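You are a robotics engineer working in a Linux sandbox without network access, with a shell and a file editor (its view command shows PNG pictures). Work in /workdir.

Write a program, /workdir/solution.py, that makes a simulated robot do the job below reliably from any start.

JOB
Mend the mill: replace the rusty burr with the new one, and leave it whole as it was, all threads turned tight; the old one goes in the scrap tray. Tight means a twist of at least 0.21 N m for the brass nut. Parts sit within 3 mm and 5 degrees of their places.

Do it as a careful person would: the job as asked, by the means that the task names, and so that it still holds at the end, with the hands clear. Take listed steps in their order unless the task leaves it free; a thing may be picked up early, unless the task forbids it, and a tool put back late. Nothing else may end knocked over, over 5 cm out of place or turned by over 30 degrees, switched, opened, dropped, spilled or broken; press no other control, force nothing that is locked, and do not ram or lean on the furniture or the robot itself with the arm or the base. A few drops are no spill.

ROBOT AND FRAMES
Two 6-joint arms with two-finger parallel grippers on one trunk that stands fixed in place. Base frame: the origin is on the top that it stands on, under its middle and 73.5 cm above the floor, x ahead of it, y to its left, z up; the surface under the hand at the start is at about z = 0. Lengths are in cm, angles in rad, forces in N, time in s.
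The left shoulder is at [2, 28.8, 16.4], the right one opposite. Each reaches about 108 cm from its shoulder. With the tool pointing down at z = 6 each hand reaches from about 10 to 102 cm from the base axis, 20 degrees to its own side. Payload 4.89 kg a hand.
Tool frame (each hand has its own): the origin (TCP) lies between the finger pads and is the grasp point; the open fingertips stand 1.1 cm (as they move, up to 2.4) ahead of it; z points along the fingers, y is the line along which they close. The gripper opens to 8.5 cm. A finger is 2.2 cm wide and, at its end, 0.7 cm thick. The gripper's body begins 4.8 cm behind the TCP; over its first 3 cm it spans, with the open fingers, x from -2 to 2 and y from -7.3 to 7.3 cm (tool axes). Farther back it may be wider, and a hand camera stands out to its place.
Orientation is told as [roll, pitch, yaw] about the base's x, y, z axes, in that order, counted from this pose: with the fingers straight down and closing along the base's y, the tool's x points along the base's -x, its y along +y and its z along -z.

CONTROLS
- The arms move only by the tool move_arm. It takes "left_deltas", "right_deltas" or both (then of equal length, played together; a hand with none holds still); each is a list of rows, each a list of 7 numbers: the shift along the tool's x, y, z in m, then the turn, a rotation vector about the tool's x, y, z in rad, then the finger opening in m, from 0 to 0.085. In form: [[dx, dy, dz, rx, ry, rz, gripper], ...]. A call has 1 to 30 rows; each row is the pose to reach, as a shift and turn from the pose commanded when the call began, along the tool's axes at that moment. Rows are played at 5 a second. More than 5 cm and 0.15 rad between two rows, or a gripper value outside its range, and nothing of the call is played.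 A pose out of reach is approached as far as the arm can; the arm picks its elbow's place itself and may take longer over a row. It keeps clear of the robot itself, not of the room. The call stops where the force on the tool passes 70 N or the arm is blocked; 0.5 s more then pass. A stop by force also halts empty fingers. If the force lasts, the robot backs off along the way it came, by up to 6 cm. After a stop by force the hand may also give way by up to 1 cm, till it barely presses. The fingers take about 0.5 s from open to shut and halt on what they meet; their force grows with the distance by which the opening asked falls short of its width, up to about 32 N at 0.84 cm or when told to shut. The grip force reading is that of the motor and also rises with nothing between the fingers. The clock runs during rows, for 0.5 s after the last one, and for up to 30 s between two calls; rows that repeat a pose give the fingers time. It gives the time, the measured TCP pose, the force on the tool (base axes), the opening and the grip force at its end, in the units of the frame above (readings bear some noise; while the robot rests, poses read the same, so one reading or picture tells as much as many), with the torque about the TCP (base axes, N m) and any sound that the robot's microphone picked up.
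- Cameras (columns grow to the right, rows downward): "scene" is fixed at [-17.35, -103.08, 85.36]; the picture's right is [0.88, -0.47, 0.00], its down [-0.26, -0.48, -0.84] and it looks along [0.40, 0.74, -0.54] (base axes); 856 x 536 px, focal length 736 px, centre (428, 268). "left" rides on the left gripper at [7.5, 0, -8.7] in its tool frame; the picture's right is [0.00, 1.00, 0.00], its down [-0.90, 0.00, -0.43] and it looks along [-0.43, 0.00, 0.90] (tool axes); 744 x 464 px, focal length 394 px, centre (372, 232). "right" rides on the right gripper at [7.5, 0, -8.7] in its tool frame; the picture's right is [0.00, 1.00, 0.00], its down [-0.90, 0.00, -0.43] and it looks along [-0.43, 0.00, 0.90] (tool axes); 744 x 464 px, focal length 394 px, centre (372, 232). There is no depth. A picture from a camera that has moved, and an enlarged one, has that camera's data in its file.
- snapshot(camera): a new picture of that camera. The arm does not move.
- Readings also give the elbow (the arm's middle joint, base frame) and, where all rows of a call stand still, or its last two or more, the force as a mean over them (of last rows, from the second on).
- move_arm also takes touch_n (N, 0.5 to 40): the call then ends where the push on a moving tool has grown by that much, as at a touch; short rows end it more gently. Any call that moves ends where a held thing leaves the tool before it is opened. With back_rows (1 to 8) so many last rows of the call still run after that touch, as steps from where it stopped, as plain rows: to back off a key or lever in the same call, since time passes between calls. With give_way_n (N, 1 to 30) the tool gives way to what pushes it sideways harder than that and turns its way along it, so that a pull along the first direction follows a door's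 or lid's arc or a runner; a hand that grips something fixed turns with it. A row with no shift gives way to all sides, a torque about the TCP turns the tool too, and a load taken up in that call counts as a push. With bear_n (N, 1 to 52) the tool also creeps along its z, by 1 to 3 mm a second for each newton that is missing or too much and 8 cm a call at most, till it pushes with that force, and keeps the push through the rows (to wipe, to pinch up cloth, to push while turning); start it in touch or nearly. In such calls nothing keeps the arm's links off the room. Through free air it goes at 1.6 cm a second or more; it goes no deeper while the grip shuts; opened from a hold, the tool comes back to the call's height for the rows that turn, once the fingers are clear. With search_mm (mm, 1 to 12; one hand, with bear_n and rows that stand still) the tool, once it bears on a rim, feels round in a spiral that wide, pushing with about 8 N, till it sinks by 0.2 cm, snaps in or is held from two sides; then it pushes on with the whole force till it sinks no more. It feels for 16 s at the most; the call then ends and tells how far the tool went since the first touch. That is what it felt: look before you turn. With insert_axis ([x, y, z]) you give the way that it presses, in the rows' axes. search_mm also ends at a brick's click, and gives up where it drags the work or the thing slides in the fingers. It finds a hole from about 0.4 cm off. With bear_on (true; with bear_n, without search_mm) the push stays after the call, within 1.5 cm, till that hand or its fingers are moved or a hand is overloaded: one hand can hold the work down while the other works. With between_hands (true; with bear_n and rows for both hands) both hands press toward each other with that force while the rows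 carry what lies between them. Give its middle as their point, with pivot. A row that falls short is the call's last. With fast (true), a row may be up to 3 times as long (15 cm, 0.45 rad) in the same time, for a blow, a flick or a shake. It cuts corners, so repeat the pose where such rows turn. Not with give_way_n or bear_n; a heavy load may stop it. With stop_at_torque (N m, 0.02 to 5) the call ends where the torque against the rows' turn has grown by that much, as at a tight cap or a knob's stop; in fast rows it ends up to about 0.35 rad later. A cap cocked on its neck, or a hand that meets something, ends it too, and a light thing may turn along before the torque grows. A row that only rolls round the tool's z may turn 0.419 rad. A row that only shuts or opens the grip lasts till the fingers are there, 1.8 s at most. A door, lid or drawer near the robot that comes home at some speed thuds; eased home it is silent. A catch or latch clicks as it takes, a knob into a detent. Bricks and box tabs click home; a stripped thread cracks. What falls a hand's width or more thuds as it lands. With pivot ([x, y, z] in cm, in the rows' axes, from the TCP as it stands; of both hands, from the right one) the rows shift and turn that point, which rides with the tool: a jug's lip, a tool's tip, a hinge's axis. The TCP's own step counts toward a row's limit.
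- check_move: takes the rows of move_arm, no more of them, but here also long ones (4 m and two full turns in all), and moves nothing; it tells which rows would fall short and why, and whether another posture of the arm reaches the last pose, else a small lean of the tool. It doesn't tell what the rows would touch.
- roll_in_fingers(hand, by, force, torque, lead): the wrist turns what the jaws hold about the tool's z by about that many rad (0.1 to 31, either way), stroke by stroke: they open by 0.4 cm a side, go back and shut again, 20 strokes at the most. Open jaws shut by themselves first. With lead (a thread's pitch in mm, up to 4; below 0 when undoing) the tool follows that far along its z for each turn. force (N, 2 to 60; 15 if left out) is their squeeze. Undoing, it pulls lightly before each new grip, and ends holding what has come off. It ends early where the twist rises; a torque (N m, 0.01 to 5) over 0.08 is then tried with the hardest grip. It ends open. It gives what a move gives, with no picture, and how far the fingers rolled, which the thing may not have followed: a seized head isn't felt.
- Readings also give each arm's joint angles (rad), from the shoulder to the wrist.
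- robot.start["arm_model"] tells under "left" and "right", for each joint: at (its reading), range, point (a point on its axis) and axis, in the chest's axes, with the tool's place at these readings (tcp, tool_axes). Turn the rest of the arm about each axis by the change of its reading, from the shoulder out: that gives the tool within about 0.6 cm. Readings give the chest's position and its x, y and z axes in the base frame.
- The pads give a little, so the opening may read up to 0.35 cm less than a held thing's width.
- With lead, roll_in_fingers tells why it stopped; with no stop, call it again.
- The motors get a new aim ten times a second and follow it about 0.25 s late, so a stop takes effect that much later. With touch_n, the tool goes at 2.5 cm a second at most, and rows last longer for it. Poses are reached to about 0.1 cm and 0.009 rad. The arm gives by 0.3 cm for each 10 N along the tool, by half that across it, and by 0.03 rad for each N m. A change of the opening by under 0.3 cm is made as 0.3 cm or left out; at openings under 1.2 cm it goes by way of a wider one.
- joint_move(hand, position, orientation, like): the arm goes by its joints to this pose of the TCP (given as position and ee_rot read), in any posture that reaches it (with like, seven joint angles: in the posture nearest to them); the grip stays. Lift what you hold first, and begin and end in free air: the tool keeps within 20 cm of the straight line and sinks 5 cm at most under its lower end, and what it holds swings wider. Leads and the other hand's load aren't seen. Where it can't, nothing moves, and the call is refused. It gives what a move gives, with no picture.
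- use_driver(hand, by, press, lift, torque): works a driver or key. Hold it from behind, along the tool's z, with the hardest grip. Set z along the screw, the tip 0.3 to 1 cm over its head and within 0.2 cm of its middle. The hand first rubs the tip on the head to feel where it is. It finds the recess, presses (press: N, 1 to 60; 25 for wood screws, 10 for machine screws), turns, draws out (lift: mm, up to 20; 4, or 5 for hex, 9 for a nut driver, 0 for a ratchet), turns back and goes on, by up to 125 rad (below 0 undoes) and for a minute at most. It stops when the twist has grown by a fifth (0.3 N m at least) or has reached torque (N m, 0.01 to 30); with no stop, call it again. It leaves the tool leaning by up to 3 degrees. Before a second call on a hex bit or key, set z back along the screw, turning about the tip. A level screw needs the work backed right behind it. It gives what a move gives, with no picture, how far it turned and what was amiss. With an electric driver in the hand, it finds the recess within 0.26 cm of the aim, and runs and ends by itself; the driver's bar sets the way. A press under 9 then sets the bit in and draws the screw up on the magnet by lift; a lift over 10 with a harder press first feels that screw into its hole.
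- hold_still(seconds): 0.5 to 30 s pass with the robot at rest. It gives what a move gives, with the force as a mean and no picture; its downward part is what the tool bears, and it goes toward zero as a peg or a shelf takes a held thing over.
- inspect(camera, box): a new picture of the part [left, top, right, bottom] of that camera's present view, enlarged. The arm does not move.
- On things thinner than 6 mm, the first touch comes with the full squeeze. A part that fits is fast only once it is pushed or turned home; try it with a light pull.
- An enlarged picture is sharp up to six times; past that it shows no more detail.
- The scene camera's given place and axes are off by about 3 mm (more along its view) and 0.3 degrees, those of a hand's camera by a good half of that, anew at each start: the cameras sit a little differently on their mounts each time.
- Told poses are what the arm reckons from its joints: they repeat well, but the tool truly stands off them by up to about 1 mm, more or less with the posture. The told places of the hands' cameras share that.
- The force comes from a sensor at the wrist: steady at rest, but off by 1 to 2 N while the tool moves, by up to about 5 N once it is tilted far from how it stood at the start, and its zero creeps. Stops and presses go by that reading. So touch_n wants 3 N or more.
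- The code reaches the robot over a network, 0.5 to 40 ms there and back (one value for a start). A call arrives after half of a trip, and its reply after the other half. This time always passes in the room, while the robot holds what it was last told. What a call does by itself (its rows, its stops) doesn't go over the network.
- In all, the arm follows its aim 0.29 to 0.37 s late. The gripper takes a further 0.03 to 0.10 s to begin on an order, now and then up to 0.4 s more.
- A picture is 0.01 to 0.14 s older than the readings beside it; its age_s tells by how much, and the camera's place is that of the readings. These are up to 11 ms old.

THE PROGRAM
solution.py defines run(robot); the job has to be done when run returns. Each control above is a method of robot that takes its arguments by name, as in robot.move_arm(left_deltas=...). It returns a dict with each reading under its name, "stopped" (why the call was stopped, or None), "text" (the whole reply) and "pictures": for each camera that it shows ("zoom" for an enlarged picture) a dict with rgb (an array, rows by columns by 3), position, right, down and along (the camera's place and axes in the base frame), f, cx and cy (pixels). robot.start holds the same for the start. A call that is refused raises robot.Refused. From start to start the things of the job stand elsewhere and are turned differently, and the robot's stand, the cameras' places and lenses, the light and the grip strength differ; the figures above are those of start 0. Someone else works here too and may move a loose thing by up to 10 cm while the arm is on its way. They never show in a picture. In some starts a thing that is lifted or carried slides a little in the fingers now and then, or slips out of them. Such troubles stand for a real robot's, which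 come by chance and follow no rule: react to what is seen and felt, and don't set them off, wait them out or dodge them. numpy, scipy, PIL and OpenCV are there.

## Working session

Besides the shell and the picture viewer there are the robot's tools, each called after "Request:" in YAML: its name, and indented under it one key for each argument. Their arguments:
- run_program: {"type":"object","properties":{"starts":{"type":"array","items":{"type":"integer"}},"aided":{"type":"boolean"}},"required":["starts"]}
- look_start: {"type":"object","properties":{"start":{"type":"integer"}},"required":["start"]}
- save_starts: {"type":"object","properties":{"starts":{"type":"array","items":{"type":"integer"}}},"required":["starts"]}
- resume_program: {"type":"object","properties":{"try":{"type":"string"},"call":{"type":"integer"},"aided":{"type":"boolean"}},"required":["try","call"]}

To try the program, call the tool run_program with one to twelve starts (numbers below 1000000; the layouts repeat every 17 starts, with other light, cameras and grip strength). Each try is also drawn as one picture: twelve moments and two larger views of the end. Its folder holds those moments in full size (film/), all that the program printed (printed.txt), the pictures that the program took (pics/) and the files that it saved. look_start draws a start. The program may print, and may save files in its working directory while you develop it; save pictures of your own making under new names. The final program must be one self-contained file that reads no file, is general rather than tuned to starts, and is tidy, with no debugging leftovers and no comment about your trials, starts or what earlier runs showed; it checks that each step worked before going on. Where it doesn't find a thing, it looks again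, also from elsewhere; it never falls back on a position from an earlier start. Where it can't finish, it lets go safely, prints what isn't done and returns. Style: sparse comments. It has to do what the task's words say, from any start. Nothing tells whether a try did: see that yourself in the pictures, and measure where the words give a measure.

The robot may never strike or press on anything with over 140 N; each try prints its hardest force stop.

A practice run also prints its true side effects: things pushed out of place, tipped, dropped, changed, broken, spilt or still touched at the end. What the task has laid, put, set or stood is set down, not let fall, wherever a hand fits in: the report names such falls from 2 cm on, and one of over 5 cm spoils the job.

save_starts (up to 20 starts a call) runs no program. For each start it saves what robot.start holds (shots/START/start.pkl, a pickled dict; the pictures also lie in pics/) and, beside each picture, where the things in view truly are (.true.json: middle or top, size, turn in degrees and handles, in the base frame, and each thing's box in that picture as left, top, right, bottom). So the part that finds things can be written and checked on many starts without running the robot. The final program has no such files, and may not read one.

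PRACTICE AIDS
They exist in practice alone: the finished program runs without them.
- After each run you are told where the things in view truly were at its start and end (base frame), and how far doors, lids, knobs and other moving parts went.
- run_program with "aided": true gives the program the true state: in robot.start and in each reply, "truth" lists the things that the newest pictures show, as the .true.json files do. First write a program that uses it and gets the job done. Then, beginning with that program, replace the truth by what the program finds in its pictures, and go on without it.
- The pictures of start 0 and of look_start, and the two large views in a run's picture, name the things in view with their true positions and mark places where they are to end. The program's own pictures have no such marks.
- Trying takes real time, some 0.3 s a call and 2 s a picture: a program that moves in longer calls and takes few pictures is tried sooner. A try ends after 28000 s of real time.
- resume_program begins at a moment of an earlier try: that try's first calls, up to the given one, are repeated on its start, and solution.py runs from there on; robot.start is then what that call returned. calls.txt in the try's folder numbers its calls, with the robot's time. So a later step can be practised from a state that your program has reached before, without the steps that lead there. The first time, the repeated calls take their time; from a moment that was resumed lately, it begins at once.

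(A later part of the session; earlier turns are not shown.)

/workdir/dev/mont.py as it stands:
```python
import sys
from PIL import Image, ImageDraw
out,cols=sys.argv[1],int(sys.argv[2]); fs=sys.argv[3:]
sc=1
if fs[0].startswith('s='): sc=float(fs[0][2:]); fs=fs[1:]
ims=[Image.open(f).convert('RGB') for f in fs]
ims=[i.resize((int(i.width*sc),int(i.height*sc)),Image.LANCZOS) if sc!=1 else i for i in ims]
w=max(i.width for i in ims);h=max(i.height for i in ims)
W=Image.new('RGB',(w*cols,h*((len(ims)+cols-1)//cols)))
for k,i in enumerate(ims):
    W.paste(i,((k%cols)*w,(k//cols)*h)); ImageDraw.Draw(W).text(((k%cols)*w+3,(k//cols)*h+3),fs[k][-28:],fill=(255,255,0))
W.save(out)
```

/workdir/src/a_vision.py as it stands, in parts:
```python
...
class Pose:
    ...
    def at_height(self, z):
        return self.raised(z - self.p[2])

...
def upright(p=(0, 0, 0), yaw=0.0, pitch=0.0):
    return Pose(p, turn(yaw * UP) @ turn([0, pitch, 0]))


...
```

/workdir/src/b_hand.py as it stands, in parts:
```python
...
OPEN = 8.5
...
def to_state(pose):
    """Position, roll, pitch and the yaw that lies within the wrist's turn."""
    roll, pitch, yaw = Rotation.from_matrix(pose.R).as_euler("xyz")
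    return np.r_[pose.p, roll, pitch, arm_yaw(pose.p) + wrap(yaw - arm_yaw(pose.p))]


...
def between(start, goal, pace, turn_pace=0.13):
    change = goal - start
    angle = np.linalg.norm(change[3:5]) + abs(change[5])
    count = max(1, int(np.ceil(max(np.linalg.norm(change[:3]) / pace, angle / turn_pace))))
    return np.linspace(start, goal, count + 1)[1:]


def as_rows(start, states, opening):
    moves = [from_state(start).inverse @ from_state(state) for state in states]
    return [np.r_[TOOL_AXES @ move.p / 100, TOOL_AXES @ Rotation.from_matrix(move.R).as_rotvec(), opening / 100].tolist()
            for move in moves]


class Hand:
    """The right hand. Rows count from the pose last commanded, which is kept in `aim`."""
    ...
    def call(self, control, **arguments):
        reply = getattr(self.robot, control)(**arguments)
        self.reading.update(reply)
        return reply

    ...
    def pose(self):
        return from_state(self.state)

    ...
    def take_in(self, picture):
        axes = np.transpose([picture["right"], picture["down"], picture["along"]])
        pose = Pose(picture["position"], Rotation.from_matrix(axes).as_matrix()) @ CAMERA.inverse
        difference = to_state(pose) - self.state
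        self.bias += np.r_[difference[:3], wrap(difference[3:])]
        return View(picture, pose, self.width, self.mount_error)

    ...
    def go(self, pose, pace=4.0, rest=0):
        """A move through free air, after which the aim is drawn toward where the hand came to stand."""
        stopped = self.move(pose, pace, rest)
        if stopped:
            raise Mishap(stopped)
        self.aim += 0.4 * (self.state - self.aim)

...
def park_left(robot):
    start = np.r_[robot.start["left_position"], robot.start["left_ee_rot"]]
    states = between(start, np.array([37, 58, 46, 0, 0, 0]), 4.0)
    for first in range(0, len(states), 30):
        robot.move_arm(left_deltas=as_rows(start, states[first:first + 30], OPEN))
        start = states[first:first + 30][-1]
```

Request:
run_program:
  starts: [0,1,2,3,4,5,6,7,8]
  aided: true

```text
start 0: the program crashed; ended at 10 s after 7 calls; force stops 0; side effects: none; picture: runs/012_start0/film.png
truly, at the start (base frame, cm): mill base middle [26.7, 7.1, 10.3], turned -138.0 degrees; new burr middle [41.5, -14.7, 4.9], turned 68.0 degrees; mill hopper middle [26.7, 7.1, 12.2], turned -138.0 degrees; mill crank middle [23.1, 3.9, 18.9], turned -138.0 degrees; spacer middle [26.7, 7.1, 18.8], turned -138.0 degrees; brass nut middle [26.7, 7.1, 20.1], turned -138.0 degrees; rusty burr middle [26.7, 7.1, 13.4], turned -138.0 degrees; mill scrap top [35.6, -28.1, 0.4], turned -105.0 degrees; leaflet middle [61.5, 6.7, 13.3], turned -94.0 degrees
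truly, at the end (base frame, cm): mill base middle [26.7, 7.1, 10.3], turned -138.0 degrees; new burr middle [41.5, -14.7, 4.9], turned 68.0 degrees; mill hopper middle [26.7, 7.1, 12.2], turned -138.0 degrees; mill crank middle [23.1, 3.9, 18.9], turned -138.0 degrees; spacer middle [26.7, 7.1, 18.8], turned -138.0 degrees; brass nut middle [26.7, 7.1, 20.1], turned -138.0 degrees; rusty burr middle [26.7, 7.1, 13.4], turned -138.0 degrees; mill scrap top [35.6, -28.1, 0.4], turned -105.0 degrees
[ 0.1 -0.   0.   0.2 -0.9 -1. ] bias [-0.8  0.1 -0.1  0.6  0.4  1.7]
[-0.1 -0.2 -0.2 -0.7  0.1 -1.3] bias [-0.8 -0.1  0.1  2.   1.5  1.7]
Traceback (most recent call last):
  File "solution.py", line 570, in run
    h.go(upright(p,yaw,pitch),rest=1)
    ~~~~^^^^^^^^^^^^^^^^^^^^^^^^^^^^^
  File "solution.py", line 541, in go
    raise Mishap(stopped)
<run_path>.Mishap: out of reach

start 1: the program crashed; ended at 9 s after 7 calls; force stops 0; side effects: none; picture: runs/012_start1/film.png
truly, at the start (base frame, cm): mill base middle [40.4, 5.9, 10.3], turned -95.0 degrees; new burr middle [21.9, -7.7, 4.9], turned 157.0 degrees; mill hopper middle [40.4, 5.9, 12.2], turned -95.0 degrees; mill crank middle [39.9, 1.2, 18.9], turned -95.0 degrees; spacer middle [40.4, 5.9, 18.8], turned -95.0 degrees; brass nut middle [40.4, 5.9, 20.1], turned -95.0 degrees; rusty burr middle [40.4, 5.9, 13.4], turned -95.0 degrees; mill scrap top [39.2, -26.7, 0.4], turned -121.0 degrees; leaflet middle [66.2, -0.7, 13.3], turned -85.0 degrees; scrap tray middle [39.2, -26.7, 1.4], turned -121.0 degrees
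truly, at the end (base frame, cm): mill base middle [40.4, 5.9, 10.3], turned -95.0 degrees; new burr middle [21.9, -7.7, 4.9], turned 157.0 degrees; mill hopper middle [40.4, 5.9, 12.2], turned -95.0 degrees; mill crank middle [39.9, 1.2, 18.9], turned -95.0 degrees; spacer middle [40.4, 5.9, 18.8], turned -95.0 degrees; brass nut middle [40.4, 5.9, 20.1], turned -95.0 degrees; rusty burr middle [40.4, 5.9, 13.4], turned -95.0 degrees; mill scrap top [39.2, -26.7, 0.4], turned -121.0 degrees
[-0.3 -0.4  0.2 -1.   0.2 -1.3] bias [ 0.2 -0.1  0.2 -0.9  1.3 -1. ]
[-0.2 -0.  -0.3 -0.9 -0.4 -2. ] bias [ 0.3 -0.2  0.  -0.1  0.1 -2.5]
Traceback (most recent call last):
  File "solution.py", line 570, in run
    h.go(upright(p,yaw,pitch),rest=1)
    ~~~~^^^^^^^^^^^^^^^^^^^^^^^^^^^^^
  File "solution.py", line 541, in go
    raise Mishap(stopped)
<run_path>.Mishap: out of reach

start 2: the program crashed; ended at 9 s after 7 calls; force stops 0; side effects: none; picture: runs/012_start2/film.png
truly, at the start (base frame, cm): mill base middle [26.5, 6.7, 10.3], turned -91.0 degrees; new burr middle [44.4, -12.2, 4.9], turned 110.0 degrees; mill hopper middle [26.5, 6.7, 12.2], turned -91.0 degrees; mill crank middle [26.4, 1.9, 18.9], turned -91.0 degrees; spacer middle [26.5, 6.7, 18.8], turned -91.0 degrees; brass nut middle [26.5, 6.7, 20.1], turned -91.0 degrees; rusty burr middle [26.5, 6.7, 13.4], turned -91.0 degrees; mill scrap top [46.6, -33.0, 0.4], turned -105.0 degrees; leaflet middle [68.5, 2.4, 13.3], turned -92.0 degrees
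truly, at the end (base frame, cm): mill base middle [26.5, 6.7, 10.3], turned -91.0 degrees; new burr middle [44.4, -12.2, 4.9], turned 110.0 degrees; mill hopper middle [26.5, 6.7, 12.2], turned -91.0 degrees; mill crank middle [26.4, 1.9, 18.9], turned -91.0 degrees; spacer middle [26.5, 6.7, 18.8], turned -91.0 degrees; brass nut middle [26.5, 6.7, 20.1], turned -91.0 degrees; rusty burr middle [26.5, 6.7, 13.4], turned -91.0 degrees; mill scrap top [46.6, -33.0, 0.4], turned -105.0 degrees
[-0.1  0.2 -0.   1.9  0.1  1.1] bias [ 0.1 -0.7  0.3  0.8  1.6  1.4]
[-0.2  0.2 -0.7  0.2 -0.6  0.8] bias [ 0.  -0.6  0.  -0.7 -0.   1.4]
Traceback (most recent call last):
  File "solution.py", line 570, in run
    h.go(upright(p,yaw,pitch),rest=1)
    ~~~~^^^^^^^^^^^^^^^^^^^^^^^^^^^^^
  File "solution.py", line 541, in go
    raise Mishap(stopped)
<run_path>.Mishap: out of reach

start 3: the program crashed; ended at 9 s after 7 calls; force stops 0; side effects: none; picture: runs/012_start3/film.png
truly, at the start (base frame, cm): mill base middle [38.5, 16.4, 10.3], turned -66.0 degrees; new burr middle [23.2, -0.8, 4.9], turned -173.0 degrees; mill hopper middle [38.5, 16.4, 12.2], turned -66.0 degrees; mill crank middle [40.5, 12.0, 18.9], turned -66.0 degrees; spacer middle [38.5, 16.4, 18.8], turned -66.0 degrees; brass nut middle [38.5, 16.4, 20.1], turned -66.0 degrees; rusty burr middle [38.5, 16.4, 13.4], turned -66.0 degrees; mill scrap top [42.6, -13.2, 0.4], turned -89.0 degrees; scrap tray middle [42.6, -13.2, 1.4], turned -89.0 degrees
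truly, at the end (base frame, cm): mill base middle [38.5, 16.4, 10.3], turned -66.0 degrees; new burr middle [23.2, -0.8, 4.9], turned -173.0 degrees; mill hopper middle [38.5, 16.4, 12.2], turned -66.0 degrees; mill crank middle [40.5, 12.0, 18.9], turned -66.0 degrees; spacer middle [38.5, 16.4, 18.8], turned -66.0 degrees; brass nut middle [38.5, 16.4, 20.1], turned -66.0 degrees; rusty burr middle [38.5, 16.4, 13.4], turned -66.0 degrees; mill scrap top [42.6, -13.2, 0.4], turned -89.0 degrees
[-0.2  0.3  0.4  0.7  1.8  0.4] bias [ 0.1 -0.4  0.   1.5  0.2  1.7]
[-0.3  0.  -0.4 -0.3  0.9 -0.4] bias [ 0.3 -0.2  0.2  1.4 -1.4  1.5]
Traceback (most recent call last):
  File "solution.py", line 570, in run
    h.go(upright(p,yaw,pitch),rest=1)
    ~~~~^^^^^^^^^^^^^^^^^^^^^^^^^^^^^
  File "solution.py", line 541, in go
    raise Mishap(stopped)
<run_path>.Mishap: out of reach

start 4: the program crashed; ended at 10 s after 7 calls; force stops 0; side effects: none; picture: runs/012_start4/film.png
truly, at the start (base frame, cm): mill base middle [25.5, 11.5, 10.3], turned -79.0 degrees; new burr middle [25.1, -5.4, 4.9], turned 25.0 degrees; mill hopper middle [25.6, 11.5, 12.2], turned -79.0 degrees; mill crank middle [26.5, 6.8, 18.9], turned -79.0 degrees; spacer middle [25.6, 11.5, 18.8], turned -79.0 degrees; brass nut middle [25.6, 11.5, 20.1], turned -79.0 degrees; rusty burr middle [25.6, 11.5, 13.4], turned -79.0 degrees; mill scrap top [25.9, -23.6, 0.4], turned 18.0 degrees; leaflet middle [55.7, -1.5, 13.3], turned -72.0 degrees; scrap tray middle [25.9, -23.6, 1.4], turned 18.0 degrees
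truly, at the end (base frame, cm): mill base middle [25.5, 11.5, 10.3], turned -79.0 degrees; new burr middle [25.1, -5.4, 4.9], turned 25.0 degrees; mill hopper middle [25.6, 11.5, 12.2], turned -79.0 degrees; mill crank middle [26.5, 6.8, 18.9], turned -79.0 degrees; spacer middle [25.6, 11.5, 18.8], turned -79.0 degrees; brass nut middle [25.6, 11.5, 20.1], turned -79.0 degrees; rusty burr middle [25.6, 11.5, 13.4], turned -79.0 degrees; mill scrap top [25.9, -23.6, 0.4], turned 18.0 degrees
[0.  0.5 0.1 1.1 0.3 0.5] bias [ 0.6 -0.2  0.2 -0.3  0.1  2.1]
[ 0.   0.1 -0.7 -2.2 -0.1 -0.5] bias [ 0.7  0.   0.   0.7 -0.1  1.5]
Traceback (most recent call last):
  File "solution.py", line 570, in run
    h.go(upright(p,yaw,pitch),rest=1)
    ~~~~^^^^^^^^^^^^^^^^^^^^^^^^^^^^^
  File "solution.py", line 541, in go
    raise Mishap(stopped)
<run_path>.Mishap: out of reach

start 5: the program crashed; ended at 10 s after 7 calls; force stops 0; side effects: none; picture: runs/012_start5/film.png
truly, at the start (base frame, cm): mill base middle [24.8, 7.6, 10.3], turned -143.0 degrees; new burr middle [46.9, 7.2, 4.9], turned 46.0 degrees; mill hopper middle [24.8, 7.6, 12.2], turned -143.0 degrees; mill crank middle [21.0, 4.7, 18.9], turned -143.0 degrees; spacer middle [24.8, 7.6, 18.8], turned -143.0 degrees; brass nut middle [24.8, 7.6, 20.1], turned -143.0 degrees; rusty burr middle [24.8, 7.6, 13.4], turned -143.0 degrees; mill scrap top [36.1, -24.2, 0.4], turned -77.0 degrees; leaflet middle [64.1, 4.8, 13.3], turned -94.0 degrees; scrap tray middle [36.1, -24.2, 1.4], turned -77.0 degrees
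truly, at the end (base frame, cm): mill base middle [24.8, 7.6, 10.3], turned -143.0 degrees; new burr middle [46.9, 7.2, 4.9], turned 46.0 degrees; mill hopper middle [24.8, 7.6, 12.2], turned -143.0 degrees; mill crank middle [21.0, 4.7, 18.9], turned -143.0 degrees; spacer middle [24.8, 7.6, 18.8], turned -143.0 degrees; brass nut middle [24.8, 7.6, 20.1], turned -143.0 degrees; rusty burr middle [24.8, 7.6, 13.4], turned -143.0 degrees; mill scrap top [36.1, -24.2, 0.4], turned -77.0 degrees
[-0.4 -0.  -0.3  0.4 -1.1  0.5] bias [ 0.5  0.1  0.  -0.9  0.7  2.2]
[ 0.1  0.1 -0.3 -0.6 -1.   0. ] bias [0.5 0.2 0.1 0.2 0.5 2.1]
Traceback (most recent call last):
  File "solution.py", line 570, in run
    h.go(upright(p,yaw,pitch),rest=1)
    ~~~~^^^^^^^^^^^^^^^^^^^^^^^^^^^^^
  File "solution.py", line 541, in go
    raise Mishap(stopped)
<run_path>.Mishap: out of reach

start 6: the program crashed; ended at 10 s after 7 calls; force stops 0; side effects: none; picture: runs/012_start6/film.png
truly, at the start (base frame, cm): mill base middle [43.6, 1.7, 10.3], turned -125.0 degrees; new burr middle [24.3, -11.9, 4.9], turned -120.0 degrees; mill hopper middle [43.6, 1.7, 12.2], turned -125.0 degrees; mill crank middle [40.8, -2.2, 18.9], turned -125.0 degrees; spacer middle [43.6, 1.7, 18.8], turned -125.0 degrees; brass nut middle [43.6, 1.7, 20.1], turned -125.0 degrees; rusty burr middle [43.6, 1.7, 13.4], turned -125.0 degrees; mill scrap top [45.9, -26.6, 0.4], turned -79.0 degrees; leaflet middle [69.7, 2.4, 13.3], turned -85.0 degrees; scrap tray middle [45.9, -26.6, 1.4], turned -79.0 degrees
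truly, at the end (base frame, cm): mill base middle [43.6, 1.7, 10.3], turned -125.0 degrees; new burr middle [24.3, -11.9, 4.9], turned -120.0 degrees; mill hopper middle [43.6, 1.7, 12.2], turned -125.0 degrees; mill crank middle [40.8, -2.2, 18.9], turned -125.0 degrees; spacer middle [43.6, 1.7, 18.8], turned -125.0 degrees; brass nut middle [43.6, 1.7, 20.1], turned -125.0 degrees; rusty burr middle [43.6, 1.7, 13.4], turned -125.0 degrees; mill scrap top [45.9, -26.6, 0.4], turned -79.0 degrees
[ 0.1  0.3  0.1  0.4 -0.7 -0.3] bias [-0.1  0.5  0.1  0.1 -1.3 -1.3]
[-0.   0.1  0.  -0.7 -0.5  0.1] bias [-0.   0.2  0.3 -0.6 -1.  -1. ]
Traceback (most recent call last):
  File "solution.py", line 570, in run
    h.go(upright(p,yaw,pitch),rest=1)
    ~~~~^^^^^^^^^^^^^^^^^^^^^^^^^^^^^
  File "solution.py", line 541, in go
    raise Mishap(stopped)
<run_path>.Mishap: out of reach

start 7: the program crashed; ended at 9 s after 7 calls; force stops 0; side effects: none; picture: runs/012_start7/film.png
truly, at the start (base frame, cm): mill base middle [26.5, 14.9, 10.3], turned -90.0 degrees; new burr middle [28.3, -8.3, 4.9], turned -170.0 degrees; mill hopper middle [26.5, 14.9, 12.2], turned -90.0 degrees; mill crank middle [26.5, 10.1, 18.9], turned -91.0 degrees; spacer middle [26.5, 14.9, 18.8], turned -90.0 degrees; brass nut middle [26.5, 14.9, 20.1], turned -90.0 degrees; rusty burr middle [26.5, 14.9, 13.4], turned -90.0 degrees; mill scrap top [42.2, -23.0, 0.4], turned -62.0 degrees; leaflet middle [54.6, 16.8, 13.3], turned -84.0 degrees; scrap tray middle [42.2, -23.0, 1.4], turned -62.0 degrees
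truly, at the end (base frame, cm): mill base middle [26.5, 14.9, 10.3], turned -90.0 degrees; new burr middle [28.3, -8.3, 4.9], turned -170.0 degrees; mill hopper middle [26.5, 14.9, 12.2], turned -90.0 degrees; mill crank middle [26.5, 10.1, 18.9], turned -91.0 degrees; spacer middle [26.5, 14.9, 18.8], turned -90.0 degrees; brass nut middle [26.5, 14.9, 20.1], turned -90.0 degrees; rusty burr middle [26.5, 14.9, 13.4], turned -90.0 degrees; mill scrap top [42.2, -23.0, 0.4], turned -62.0 degrees; leaflet middle [54.6, 16.8, 13.3], turned -84.0 degrees
[ 0.2 -0.3  0.3 -0.3  0.  -0.8] bias [-0.7 -0.2  0.2  0.1  0.3  0.1]
[ 0.2  0.2 -0.2 -0.3 -0.1 -0.6] bias [-0.6  0.  -0.1  1.  -0.   0.7]
Traceback (most recent call last):
  File "solution.py", line 570, in run
    h.go(upright(p,yaw,pitch),rest=1)
    ~~~~^^^^^^^^^^^^^^^^^^^^^^^^^^^^^
  File "solution.py", line 541, in go
    raise Mishap(stopped)
<run_path>.Mishap: out of reach

start 8: the program crashed; ended at 10 s after 7 calls; force stops 0; side effects: none; picture: runs/012_start8/film.png
truly, at the start (base frame, cm): mill base middle [32.1, 11.9, 10.3], turned -102.0 degrees; new burr middle [20.9, -10.6, 4.9], turned -37.0 degrees; mill hopper middle [32.1, 11.9, 12.2], turned -102.0 degrees; mill crank middle [31.1, 7.2, 18.9], turned -103.0 degrees; spacer middle [32.1, 11.9, 18.8], turned -102.0 degrees; brass nut middle [32.1, 11.9, 20.1], turned -102.0 degrees; rusty burr middle [32.1, 11.9, 13.4], turned -102.0 degrees; mill scrap top [35.3, -12.2, 0.4], turned 70.0 degrees; leaflet middle [61.6, -3.1, 13.3], turned -87.0 degrees; scrap tray middle [35.3, -12.2, 1.4], turned 70.0 degrees
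truly, at the end (base frame, cm): mill base middle [32.1, 11.9, 10.3], turned -102.0 degrees; new burr middle [20.9, -10.6, 4.9], turned -37.0 degrees; mill hopper middle [32.1, 11.9, 12.2], turned -102.0 degrees; mill crank middle [31.1, 7.2, 18.9], turned -103.0 degrees; spacer middle [32.1, 11.9, 18.8], turned -102.0 degrees; brass nut middle [32.1, 11.9, 20.1], turned -102.0 degrees; rusty burr middle [32.1, 11.9, 13.4], turned -102.0 degrees; mill scrap top [35.3, -12.2, 0.4], turned 70.0 degrees
[ 0.6  0.3  0.1 -1.6 -1.9 -1.5] bias [ 0.1 -0.5 -0.   1.1 -0.9 -1. ]
[-0.2 -0.1  0.2 -2.5 -1.2 -1.6] bias [-0.  -0.6 -0.   1.  -1.  -0.8]
Traceback (most recent call last):
  File "solution.py", line 570, in run
    h.go(upright(p,yaw,pitch),rest=1)
    ~~~~^^^^^^^^^^^^^^^^^^^^^^^^^^^^^
  File "solution.py", line 541, in go
    raise Mishap(stopped)
<run_path>.Mishap: out of reach
```

```bash
cd /workdir; ls runs/012_start0; tail -5 runs/012_start0/calls.txt | cut -c1-600
```

```text
calls.txt
film
film.png
pics
printed.txt
solution.py
3 5.6 s move_arm
4 5.6 s snapshot
5 7.7 s move_arm
6 7.7 s snapshot
7 9.8 s move_arm
```

```bash
cd /workdir; cat > dev/s2.py <<'E'
def run(robot):
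    h=Hand(robot); park_left(robot)
    h.go(h.pose.at_height(48))
    h.go(upright((33,0,48),0,0.3))
    seen=set()
    def ok(p):
        t=robot.check_move(right_deltas=as_rows(h.aim,list(between(h.aim,to_state(p),20,1.0)),8.5))['text']
        if 'fall short' in t:
            k=t[:60]
            if k not in seen and len(seen)<4: seen.add(k); print(t)
        return 'x' if 'fall short' in t else '.'
    for z,pitch in ((48,0.3),(44,0),(34,0),(2.5,0)):
        print('z',z,pitch)
        for y in (30,22,10,0,-10,-20,-30,-40):
            print('%4d'%y,' '.join(''.join(ok(upright((x,y,z),a,pitch)) for a in (-1.2,0.5,2)) for x in (12,16,20,25,33,42,50)))
E
cat src/a_vision.py src/b_hand.py dev/s2.py > solution.py
```

```text
(no output)
```

Request:
run_program:
  starts: [0]
  aided: true

```text
start 0: the program ran to its end; ended at 32 s after 675 calls; force stops 0; side effects: none; picture: runs/013_start0/film.png
truly, at the start (base frame, cm): mill base middle [26.7, 7.1, 10.3], turned -138.0 degrees; new burr middle [41.5, -14.7, 4.9], turned 68.0 degrees; mill hopper middle [26.7, 7.1, 12.2], turned -138.0 degrees; mill crank middle [23.1, 3.9, 18.9], turned -138.0 degrees; spacer middle [26.7, 7.1, 18.8], turned -138.0 degrees; brass nut middle [26.7, 7.1, 20.1], turned -138.0 degrees; rusty burr middle [26.7, 7.1, 13.4], turned -138.0 degrees; mill scrap top [35.6, -28.1, 0.4], turned -105.0 degrees; leaflet middle [61.5, 6.7, 13.3], turned -94.0 degrees
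truly, at the end (base frame, cm): mill base middle [26.7, 7.1, 10.3], turned -138.0 degrees; new burr middle [41.5, -14.7, 4.9], turned 68.0 degrees; mill hopper middle [26.7, 7.1, 12.2], turned -138.0 degrees; mill crank middle [23.1, 3.9, 18.9], turned -138.0 degrees; spacer middle [26.7, 7.1, 18.8], turned -138.0 degrees; brass nut middle [26.7, 7.1, 20.1], turned -138.0 degrees; rusty burr middle [26.7, 7.1, 13.4], turned -138.0 degrees; mill scrap top [35.6, -28.1, 0.4], turned -105.0 degrees
z 48 0.3
right hand would fall short: row 2 (row 2: the arm would meet the other arm; short by 16.9 cm and 0.559 rad; no clear posture reaches the last pose from here)
right hand would fall short: row 2, 3 (row 2: the arm would meet the other arm; short by 7.9 cm and 0.436 rad; no clear posture reaches the last pose from here)
right hand would fall short: row 2 (row 2: joint 3 at its end (1 is at the shoulder); short by 10.1 cm and 0.157 rad; no clear posture reaches the last pose from here)
right hand would fall short: row 2, 3 (row 2: joint 3 at its end (1 is at the shoulder); short by 3.7 cm and 0.227 rad; no clear posture reaches the last pose from here)
  30 xxx xxx xxx .xx .xx xxx xxx
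  22 xxx xxx xxx .xx .xx .xx xxx
  10 xxx .xx .xx ... ... .x. .x.
   0 ... ... ... ... ... ... ...
 -10 ... ... ... ... ... ... ...
 -20 ... ... ... ... ... ... ...
 -30 x.. ... ... ... ... ... ...
 -40 x.x ..x ... ... ... ... ...
z 44 0
  30 xxx xxx xxx .x. xxx xxx xxx
  22 xxx xxx xxx .x. ... ... xxx
  10 xxx xxx xx. ... ... ... ...
   0 ... ... ... ... ... ... ...
 -10 ... ... ... ... ... ... ...
 -20 ... ... ... ... ... ... ...
 -30 ... ... ... ... ... ... ...
 -40 xxx xxx ... ... ... ... ...
z 34 0
  30 xxx xxx xxx xxx ... ... xxx
  22 xxx xxx xxx ... ... ... ...
  10 xxx ... ... ... ... ... ...
   0 ... ... ... ... ... ... ...
 -10 ... ... ... ... ... ... ...
 -20 ... ... ... ... ... ... ...
 -30 ... ... ... ... ... ... ...
 -40 xxx xxx xx. ... ... ... ...
z 2.5 0
  30 xxx xxx xxx xxx ... ... ...
  22 xxx xxx xxx x.. ... ... ...
  10 ... ... ... ... ... ... ...
   0 ... ... ... ... ... ... ...
 -10 ... ... ... ... ... ... ...
 -20 xxx xxx ... ... ... ... ...
 -30 xxx xxx xxx xxx ... ... ...
 -40 xxx xxx xxx xxx ... ... ...
```

```bash
cd /workdir; cat > dev/s2.py <<'E'
def run(robot):
    h=Hand(robot)
    start=np.r_[robot.start["left_position"], robot.start["left_ee_rot"]]
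    for goal in ([55,55,52,0,0,0],[60,45,60,0,0,0],[45,66,55,0,0,0.5]):
        st=between(start,np.array(goal,float),4.0); r=robot.move_arm(left_deltas=as_rows(start,st,OPEN)); start=st[-1]
        print(goal,r['left_position'],r['left_joint angles'],r['left_elbow'])
        h.go(h.pose.at_height(44)); h.go(upright((33,0,44),0,0))
        seen=set()
        def ok(p):
            t=robot.check_move(right_deltas=as_rows(h.aim,list(between(h.aim,to_state(p),20,1.0)),8.5))['text']
            return ('a' if 'other arm' in t else 'j' if 'joint' in t else 'b') if 'fall short' in t else '.'
        for y in (28,22,15,8):
            print('%4d'%y,'  |  '.join(' '.join(''.join(ok(upright((x,y,z),a,0)) for a in (-1.2,0.5,2)) for x in (16,20,25,33,42,50)) for z in (42,24)))
E
cat src/a_vision.py src/b_hand.py dev/s2.py > solution.py
```

```text
(no output)
```

Request:
run_program:
  starts: [0]
  aided: true

```text
start 0: the program ran to its end; ended at 29 s after 441 calls; force stops 0; side effects: none; picture: runs/014_start0/film.png
truly, at the start (base frame, cm): mill base middle [26.7, 7.1, 10.3], turned -138.0 degrees; new burr middle [41.5, -14.7, 4.9], turned 68.0 degrees; mill hopper middle [26.7, 7.1, 12.2], turned -138.0 degrees; mill crank middle [23.1, 3.9, 18.9], turned -138.0 degrees; spacer middle [26.7, 7.1, 18.8], turned -138.0 degrees; brass nut middle [26.7, 7.1, 20.1], turned -138.0 degrees; rusty burr middle [26.7, 7.1, 13.4], turned -138.0 degrees; mill scrap top [35.6, -28.1, 0.4], turned -105.0 degrees; leaflet middle [61.5, 6.7, 13.3], turned -94.0 degrees
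truly, at the end (base frame, cm): mill base middle [26.7, 7.1, 10.3], turned -138.0 degrees; new burr middle [41.5, -14.7, 4.9], turned 68.0 degrees; mill hopper middle [26.7, 7.1, 12.2], turned -138.0 degrees; mill crank middle [23.1, 3.9, 18.9], turned -138.0 degrees; spacer middle [26.7, 7.1, 18.8], turned -138.0 degrees; brass nut middle [26.7, 7.1, 20.1], turned -138.0 degrees; rusty burr middle [26.7, 7.1, 13.4], turned -138.0 degrees; mill scrap top [35.6, -28.1, 0.4], turned -105.0 degrees
[55, 55, 52, 0, 0, 0] [54.92, 55.05, 51.95] [-0.531, 0.087, 0.0, 1.025, 1.112, 1.569, -0.532] [9.5, 43.29, 58.7]
  28 aaa aaa aaa ... jjj jjj  |  aaa aaa aaa ... ... ...
  22 aaa aaa aaa ... ... jjj  |  aaa aaa aaa ... ... ...
  15 a.. a.. a.. ... ... ...  |  ... ... ... ... ... ...
   8 ... ... ... ... ... ...  |  ... ... ... ... ... ...
[60, 45, 60, 0, 0, 0] [59.97, 45.0, 59.99] [-0.305, 0.354, 0.0, 0.426, 0.784, 1.574, -0.307] [20.31, 45.71, 56.3]
  28 aaa aaa aaa aaa jjj jjj  |  aaa aaa aaa aaa ... ...
  22 aaa aaa aaa aaa ... jjj  |  aaa aaa aaa ... ... ...
  15 ... ... a.. ... ... ...  |  ... ... ... ... ... ...
   8 ... ... ... ... ... ...  |  ... ... ... ... ... ...
[45, 66, 55, 0, 0, 0.5] [44.89, 66.07, 54.94] [-0.852, 0.003, 0.0, 1.023, 1.026, 1.569, -0.351] [6.58, 41.68, 58.91]
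  28 aaa aaa aaa ... jjj jjj  |  aaa aaa aaa ... ... ...
  22 aaa aaa aaa ... ... jjj  |  aaa aaa aaa ... ... ...
  15 ... a.. ... ... ... ...  |  ... ... ... ... ... ...
   8 ... ... ... ... ... ...  |  ... ... ... ... ... ...
```

```bash
cd /workdir; sed -i 's/np.array(\[37, 58, 46, 0, 0, 0\])/np.array([45, 63, 52, 0, 0, 0.5])/' src/b_hand.py
cat > dev/s1.py <<'E'
import pickle
def run(robot):
    h=Hand(robot); park_left(robot)
    out=[]
    h.go(h.pose.at_height(46))
    for p,yaw,pitch in (((33,-24,46),0,0.3),((33,-7,46),0,0.3),((35,10,46),0,0.3),((36,6,46),1.57,0.3),((33,-14,46),-1.57,0.3)):
        h.go(upright(p,yaw,pitch),rest=1)
        r=h.call('snapshot',camera='right'); v=h.take_in(r['pictures']['right'])
        out.append((r['pictures']['right'],v.hand.p,v.hand.R,h.width))
    pickle.dump(out,open('survey.pkl','wb'))
E
cat src/a_vision.py src/b_hand.py dev/s1.py > solution.py
```

```text
(no output)
```

Request:
run_program:
  starts: [0,1,2,3,4,5,7,10,12,13,14,15]
  aided: true

```text
start 0: the program ran to its end; ended at 20 s after 13 calls; force stops 0; side effects: none; picture: runs/015_start0/film.png
truly, at the start (base frame, cm): mill base middle [26.7, 7.1, 10.3], turned -138.0 degrees; new burr middle [41.5, -14.7, 4.9], turned 68.0 degrees; mill hopper middle [26.7, 7.1, 12.2], turned -138.0 degrees; mill crank middle [23.1, 3.9, 18.9], turned -138.0 degrees; spacer middle [26.7, 7.1, 18.8], turned -138.0 degrees; brass nut middle [26.7, 7.1, 20.1], turned -138.0 degrees; rusty burr middle [26.7, 7.1, 13.4], turned -138.0 degrees; mill scrap top [35.6, -28.1, 0.4], turned -105.0 degrees; leaflet middle [61.5, 6.7, 13.3], turned -94.0 degrees
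truly, at the end (base frame, cm): mill base middle [26.7, 7.1, 10.3], turned -138.0 degrees; new burr middle [41.5, -14.7, 4.9], turned 68.0 degrees; mill hopper middle [26.7, 7.1, 12.2], turned -138.0 degrees; mill crank middle [23.1, 3.9, 18.9], turned -138.0 degrees; spacer middle [26.7, 7.1, 18.8], turned -138.0 degrees; brass nut middle [26.7, 7.1, 20.1], turned -138.0 degrees; rusty burr middle [26.7, 7.1, 13.4], turned -138.0 degrees; mill scrap top [35.6, -28.1, 0.4], turned -105.0 degrees

start 1: the program ran to its end; ended at 19 s after 13 calls; force stops 0; side effects: none; picture: runs/015_start1/film.png
truly, at the start (base frame, cm): mill base middle [40.4, 5.9, 10.3], turned -95.0 degrees; new burr middle [21.9, -7.7, 4.9], turned 157.0 degrees; mill hopper middle [40.4, 5.9, 12.2], turned -95.0 degrees; mill crank middle [39.9, 1.2, 18.9], turned -95.0 degrees; spacer middle [40.4, 5.9, 18.8], turned -95.0 degrees; brass nut middle [40.4, 5.9, 20.1], turned -95.0 degrees; rusty burr middle [40.4, 5.9, 13.4], turned -95.0 degrees; mill scrap top [39.2, -26.7, 0.4], turned -121.0 degrees; leaflet middle [66.2, -0.7, 13.3], turned -85.0 degrees; scrap tray middle [39.2, -26.7, 1.4], turned -121.0 degrees
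truly, at the end (base frame, cm): mill base middle [40.4, 5.9, 10.3], turned -95.0 degrees; new burr middle [21.9, -7.7, 4.9], turned 157.0 degrees; mill hopper middle [40.4, 5.9, 12.2], turned -95.0 degrees; mill crank middle [39.9, 1.2, 18.9], turned -95.0 degrees; spacer middle [40.4, 5.9, 18.8], turned -95.0 degrees; brass nut middle [40.4, 5.9, 20.1], turned -95.0 degrees; rusty burr middle [40.4, 5.9, 13.4], turned -95.0 degrees; mill scrap top [39.2, -26.7, 0.4], turned -121.0 degrees

start 2: the program ran to its end; ended at 19 s after 13 calls; force stops 0; side effects: none; picture: runs/015_start2/film.png
truly, at the start (base frame, cm): mill base middle [26.5, 6.7, 10.3], turned -91.0 degrees; new burr middle [44.4, -12.2, 4.9], turned 110.0 degrees; mill hopper middle [26.5, 6.7, 12.2], turned -91.0 degrees; mill crank middle [26.4, 1.9, 18.9], turned -91.0 degrees; spacer middle [26.5, 6.7, 18.8], turned -91.0 degrees; brass nut middle [26.5, 6.7, 20.1], turned -91.0 degrees; rusty burr middle [26.5, 6.7, 13.4], turned -91.0 degrees; mill scrap top [46.6, -33.0, 0.4], turned -105.0 degrees; leaflet middle [68.5, 2.4, 13.3], turned -92.0 degrees
truly, at the end (base frame, cm): mill base middle [26.5, 6.7, 10.3], turned -91.0 degrees; new burr middle [44.4, -12.2, 4.9], turned 110.0 degrees; mill hopper middle [26.5, 6.7, 12.2], turned -91.0 degrees; mill crank middle [26.4, 1.9, 18.9], turned -91.0 degrees; spacer middle [26.5, 6.7, 18.8], turned -91.0 degrees; brass nut middle [26.5, 6.7, 20.1], turned -91.0 degrees; rusty burr middle [26.5, 6.7, 13.4], turned -91.0 degrees; mill scrap top [46.6, -33.0, 0.4], turned -105.0 degrees

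start 3: the program ran to its end; ended at 19 s after 13 calls; force stops 0; side effects: none; picture: runs/015_start3/film.png
truly, at the start (base frame, cm): mill base middle [38.5, 16.4, 10.3], turned -66.0 degrees; new burr middle [23.2, -0.8, 4.9], turned -173.0 degrees; mill hopper middle [38.5, 16.4, 12.2], turned -66.0 degrees; mill crank middle [40.5, 12.0, 18.9], turned -66.0 degrees; spacer middle [38.5, 16.4, 18.8], turned -66.0 degrees; brass nut middle [38.5, 16.4, 20.1], turned -66.0 degrees; rusty burr middle [38.5, 16.4, 13.4], turned -66.0 degrees; mill scrap top [42.6, -13.2, 0.4], turned -89.0 degrees; scrap tray middle [42.6, -13.2, 1.4], turned -89.0 degrees
truly, at the end (base frame, cm): mill base middle [38.5, 16.4, 10.3], turned -66.0 degrees; new burr middle [23.2, -0.8, 4.9], turned -173.0 degrees; mill hopper middle [38.5, 16.4, 12.2], turned -66.0 degrees; mill crank middle [40.5, 12.0, 18.9], turned -66.0 degrees; spacer middle [38.5, 16.4, 18.8], turned -66.0 degrees; brass nut middle [38.5, 16.4, 20.1], turned -66.0 degrees; rusty burr middle [38.5, 16.4, 13.4], turned -66.0 degrees; mill scrap top [42.6, -13.2, 0.4], turned -89.0 degrees

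start 4: the program ran to its end; ended at 20 s after 13 calls; force stops 0; side effects: none; picture: runs/015_start4/film.png
truly, at the start (base frame, cm): mill base middle [25.5, 11.5, 10.3], turned -79.0 degrees; new burr middle [25.1, -5.4, 4.9], turned 25.0 degrees; mill hopper middle [25.6, 11.5, 12.2], turned -79.0 degrees; mill crank middle [26.5, 6.8, 18.9], turned -79.0 degrees; spacer middle [25.6, 11.5, 18.8], turned -79.0 degrees; brass nut middle [25.6, 11.5, 20.1], turned -79.0 degrees; rusty burr middle [25.6, 11.5, 13.4], turned -79.0 degrees; mill scrap top [25.9, -23.6, 0.4], turned 18.0 degrees; leaflet middle [55.7, -1.5, 13.3], turned -72.0 degrees; scrap tray middle [25.9, -23.6, 1.4], turned 18.0 degrees
truly, at the end (base frame, cm): mill base middle [25.5, 11.5, 10.3], turned -79.0 degrees; new burr middle [25.1, -5.4, 4.9], turned 25.0 degrees; mill hopper middle [25.6, 11.5, 12.2], turned -79.0 degrees; mill crank middle [26.5, 6.8, 18.9], turned -79.0 degrees; spacer middle [25.6, 11.5, 18.8], turned -79.0 degrees; brass nut middle [25.6, 11.5, 20.1], turned -79.0 degrees; rusty burr middle [25.6, 11.5, 13.4], turned -79.0 degrees; mill scrap top [25.9, -23.6, 0.4], turned 18.0 degrees

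start 5: the program ran to its end; ended at 20 s after 13 calls; force stops 0; side effects: none; picture: runs/015_start5/film.png
truly, at the start (base frame, cm): mill base middle [24.8, 7.6, 10.3], turned -143.0 degrees; new burr middle [46.9, 7.2, 4.9], turned 46.0 degrees; mill hopper middle [24.8, 7.6, 12.2], turned -143.0 degrees; mill crank middle [21.0, 4.7, 18.9], turned -143.0 degrees; spacer middle [24.8, 7.6, 18.8], turned -143.0 degrees; brass nut middle [24.8, 7.6, 20.1], turned -143.0 degrees; rusty burr middle [24.8, 7.6, 13.4], turned -143.0 degrees; mill scrap top [36.1, -24.2, 0.4], turned -77.0 degrees; leaflet middle [64.1, 4.8, 13.3], turned -94.0 degrees; scrap tray middle [36.1, -24.2, 1.4], turned -77.0 degrees
truly, at the end (base frame, cm): mill base middle [24.8, 7.6, 10.3], turned -143.0 degrees; new burr middle [46.9, 7.2, 4.9], turned 46.0 degrees; mill hopper middle [24.8, 7.6, 12.2], turned -143.0 degrees; mill crank middle [21.0, 4.7, 18.9], turned -143.0 degrees; spacer middle [24.8, 7.6, 18.8], turned -143.0 degrees; brass nut middle [24.8, 7.6, 20.1], turned -143.0 degrees; rusty burr middle [24.8, 7.6, 13.4], turned -143.0 degrees; mill scrap top [36.1, -24.2, 0.4], turned -77.0 degrees

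start 7: the program ran to its end; ended at 20 s after 13 calls; force stops 0; side effects: none; picture: runs/015_start7/film.png
truly, at the start (base frame, cm): mill base middle [26.5, 14.9, 10.3], turned -90.0 degrees; new burr middle [28.3, -8.3, 4.9], turned -170.0 degrees; mill hopper middle [26.5, 14.9, 12.2], turned -90.0 degrees; mill crank middle [26.5, 10.1, 18.9], turned -91.0 degrees; spacer middle [26.5, 14.9, 18.8], turned -90.0 degrees; brass nut middle [26.5, 14.9, 20.1], turned -90.0 degrees; rusty burr middle [26.5, 14.9, 13.4], turned -90.0 degrees; mill scrap top [42.2, -23.0, 0.4], turned -62.0 degrees; leaflet middle [54.6, 16.8, 13.3], turned -84.0 degrees; scrap tray middle [42.2, -23.0, 1.4], turned -62.0 degrees
truly, at the end (base frame, cm): mill base middle [26.5, 14.9, 10.3], turned -90.0 degrees; new burr middle [28.3, -8.3, 4.9], turned -170.0 degrees; mill hopper middle [26.5, 14.9, 12.2], turned -90.0 degrees; mill crank middle [26.5, 10.1, 18.9], turned -91.0 degrees; spacer middle [26.5, 14.9, 18.8], turned -90.0 degrees; brass nut middle [26.5, 14.9, 20.1], turned -90.0 degrees; rusty burr middle [26.5, 14.9, 13.4], turned -90.0 degrees; mill scrap top [42.2, -23.0, 0.4], turned -62.0 degrees

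start 10: the program ran to its end; ended at 19 s after 13 calls; force stops 0; side effects: none; picture: runs/015_start10/film.png
truly, at the start (base frame, cm): mill base middle [20.5, 11.2, 10.3], turned -149.0 degrees; new burr middle [44.8, 2.0, 4.9], turned 57.0 degrees; mill hopper middle [20.5, 11.2, 12.2], turned -149.0 degrees; mill crank middle [16.4, 8.7, 18.9], turned -149.0 degrees; spacer middle [20.5, 11.2, 18.8], turned -149.0 degrees; brass nut middle [20.5, 11.2, 20.1], turned -149.0 degrees; rusty burr middle [20.5, 11.2, 13.4], turned -149.0 degrees; mill scrap top [37.8, -20.1, 0.4], turned -156.0 degrees; leaflet middle [62.7, 19.9, 13.3], turned -90.0 degrees; scrap tray middle [37.8, -20.1, 1.4], turned -156.0 degrees
truly, at the end (base frame, cm): mill base middle [20.5, 11.2, 10.3], turned -149.0 degrees; new burr middle [44.8, 2.0, 4.9], turned 57.0 degrees; mill hopper middle [20.5, 11.2, 12.2], turned -149.0 degrees; mill crank middle [16.4, 8.7, 18.9], turned -149.0 degrees; spacer middle [20.5, 11.2, 18.8], turned -149.0 degrees; brass nut middle [20.5, 11.2, 20.1], turned -149.0 degrees; rusty burr middle [20.5, 11.2, 13.4], turned -149.0 degrees; mill scrap top [37.8, -20.1, 0.4], turned -156.0 degrees

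start 12: the program ran to its end; ended at 20 s after 13 calls; force stops 0; side effects: none; picture: runs/015_start12/film.png
truly, at the start (base frame, cm): mill base middle [38.3, -1.7, 10.3], turned -85.0 degrees; new burr middle [39.0, 21.0, 4.9], turned -50.0 degrees; mill hopper middle [38.4, -1.7, 12.2], turned -85.0 degrees; mill crank middle [38.8, -6.4, 18.9], turned -85.0 degrees; spacer middle [38.4, -1.7, 18.8], turned -85.0 degrees; brass nut middle [38.4, -1.7, 20.1], turned -85.0 degrees; rusty burr middle [38.4, -1.7, 13.4], turned -85.0 degrees; mill scrap top [49.8, -23.3, 0.4], turned -52.0 degrees; scrap tray middle [49.8, -23.3, 1.4], turned -52.0 degrees; leaflet middle [63.8, 12.7, 13.3], turned -94.0 degrees
truly, at the end (base frame, cm): mill base middle [38.3, -1.7, 10.3], turned -85.0 degrees; new burr middle [39.0, 21.0, 4.9], turned -50.0 degrees; mill hopper middle [38.4, -1.7, 12.2], turned -85.0 degrees; mill crank middle [38.8, -6.4, 18.9], turned -85.0 degrees; spacer middle [38.4, -1.7, 18.8], turned -85.0 degrees; brass nut middle [38.4, -1.7, 20.1], turned -85.0 degrees; rusty burr middle [38.4, -1.7, 13.4], turned -85.0 degrees; mill scrap top [49.8, -23.3, 0.4], turned -52.0 degrees

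start 13: the program ran to its end; ended at 19 s after 13 calls; force stops 0; side effects: none; picture: runs/015_start13/film.png
truly, at the start (base frame, cm): mill base middle [36.7, 14.4, 10.3], turned -25.0 degrees; new burr middle [20.6, -4.8, 4.9], turned -133.0 degrees; mill hopper middle [36.7, 14.5, 12.2], turned -25.0 degrees; mill crank middle [41.0, 12.4, 18.9], turned -25.0 degrees; spacer middle [36.7, 14.5, 18.8], turned -25.0 degrees; brass nut middle [36.7, 14.5, 20.1], turned -25.0 degrees; rusty burr middle [36.7, 14.5, 13.4], turned -25.0 degrees; mill scrap top [34.8, -7.2, 0.4], turned 180.0 degrees; leaflet middle [66.1, 3.4, 13.3], turned -84.0 degrees; scrap tray middle [34.8, -7.2, 1.4], turned 180.0 degrees
truly, at the end (base frame, cm): mill base middle [36.7, 14.4, 10.3], turned -25.0 degrees; new burr middle [20.6, -4.8, 4.9], turned -133.0 degrees; mill hopper middle [36.7, 14.5, 12.2], turned -25.0 degrees; mill crank middle [41.0, 12.4, 18.9], turned -25.0 degrees; spacer middle [36.7, 14.5, 18.8], turned -25.0 degrees; brass nut middle [36.7, 14.5, 20.1], turned -25.0 degrees; rusty burr middle [36.7, 14.5, 13.4], turned -25.0 degrees; mill scrap top [34.8, -7.2, 0.4], turned 180.0 degrees

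start 14: the program ran to its end; ended at 20 s after 13 calls; force stops 0; side effects: none; picture: runs/015_start14/film.png
truly, at the start (base frame, cm): mill base middle [41.0, 21.6, 10.3], turned -151.0 degrees; new burr middle [40.3, -5.7, 4.9], turned 14.0 degrees; mill hopper middle [41.1, 21.6, 12.2], turned -151.0 degrees; mill crank middle [36.9, 19.2, 18.9], turned -151.0 degrees; spacer middle [41.0, 21.6, 18.8], turned -151.0 degrees; brass nut middle [41.1, 21.6, 20.1], turned -151.0 degrees; rusty burr middle [41.1, 21.6, 13.4], turned -151.0 degrees; mill scrap top [43.6, -19.1, 0.4], turned -71.0 degrees; leaflet middle [69.4, 5.2, 13.3], turned -93.0 degrees; scrap tray middle [43.6, -19.1, 1.4], turned -71.0 degrees
truly, at the end (base frame, cm): mill base middle [41.0, 21.6, 10.3], turned -151.0 degrees; new burr middle [40.3, -5.7, 4.9], turned 14.0 degrees; mill hopper middle [41.1, 21.6, 12.2], turned -151.0 degrees; mill crank middle [36.9, 19.2, 18.9], turned -151.0 degrees; spacer middle [41.0, 21.6, 18.8], turned -151.0 degrees; brass nut middle [41.1, 21.6, 20.1], turned -151.0 degrees; rusty burr middle [41.1, 21.6, 13.4], turned -151.0 degrees; mill scrap top [43.6, -19.1, 0.4], turned -71.0 degrees

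start 15: the program ran to its end; ended at 19 s after 13 calls; force stops 0; side effects: none; picture: runs/015_start15/film.png
truly, at the start (base frame, cm): mill base middle [35.9, 12.6, 10.3], turned -138.0 degrees; new burr middle [15.7, -5.3, 4.9], turned -15.0 degrees; mill hopper middle [36.0, 12.6, 12.2], turned -138.0 degrees; mill crank middle [32.4, 9.4, 18.9], turned -139.0 degrees; spacer middle [35.9, 12.6, 18.8], turned -138.0 degrees; brass nut middle [36.0, 12.6, 20.1], turned -138.0 degrees; rusty burr middle [36.0, 12.6, 13.4], turned -138.0 degrees; mill scrap top [30.9, -19.6, 0.4], turned -114.0 degrees; leaflet middle [62.9, 6.0, 13.3], turned -83.0 degrees
truly, at the end (base frame, cm): mill base middle [35.9, 12.6, 10.3], turned -138.0 degrees; new burr middle [15.7, -5.3, 4.9], turned -15.0 degrees; mill hopper middle [36.0, 12.6, 12.2], turned -138.0 degrees; mill crank middle [32.4, 9.4, 18.9], turned -139.0 degrees; spacer middle [35.9, 12.6, 18.8], turned -138.0 degrees; brass nut middle [36.0, 12.6, 20.1], turned -138.0 degrees; rusty burr middle [36.0, 12.6, 13.4], turned -138.0 degrees; mill scrap top [30.9, -19.6, 0.4], turned -114.0 degrees
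```

```bash
cd /workdir; ls runs/015_start5/pics | head -20; python3 dev/mont.py pics/a.png 3 s=0.75 $(ls runs/015_start5/pics/*right.png | tail -5) $(ls runs/015_start12/pics/*right.png | tail -5| head -4)
```

```text
000_left.json
000_left.png
000_right.json
000_right.png
000_scene.json
000_scene.png
005_right.json
005_right.png
007_right.json
007_right.png
009_right.json
009_right.png
012_right.json
012_right.png
016_right.json
016_right.png
```

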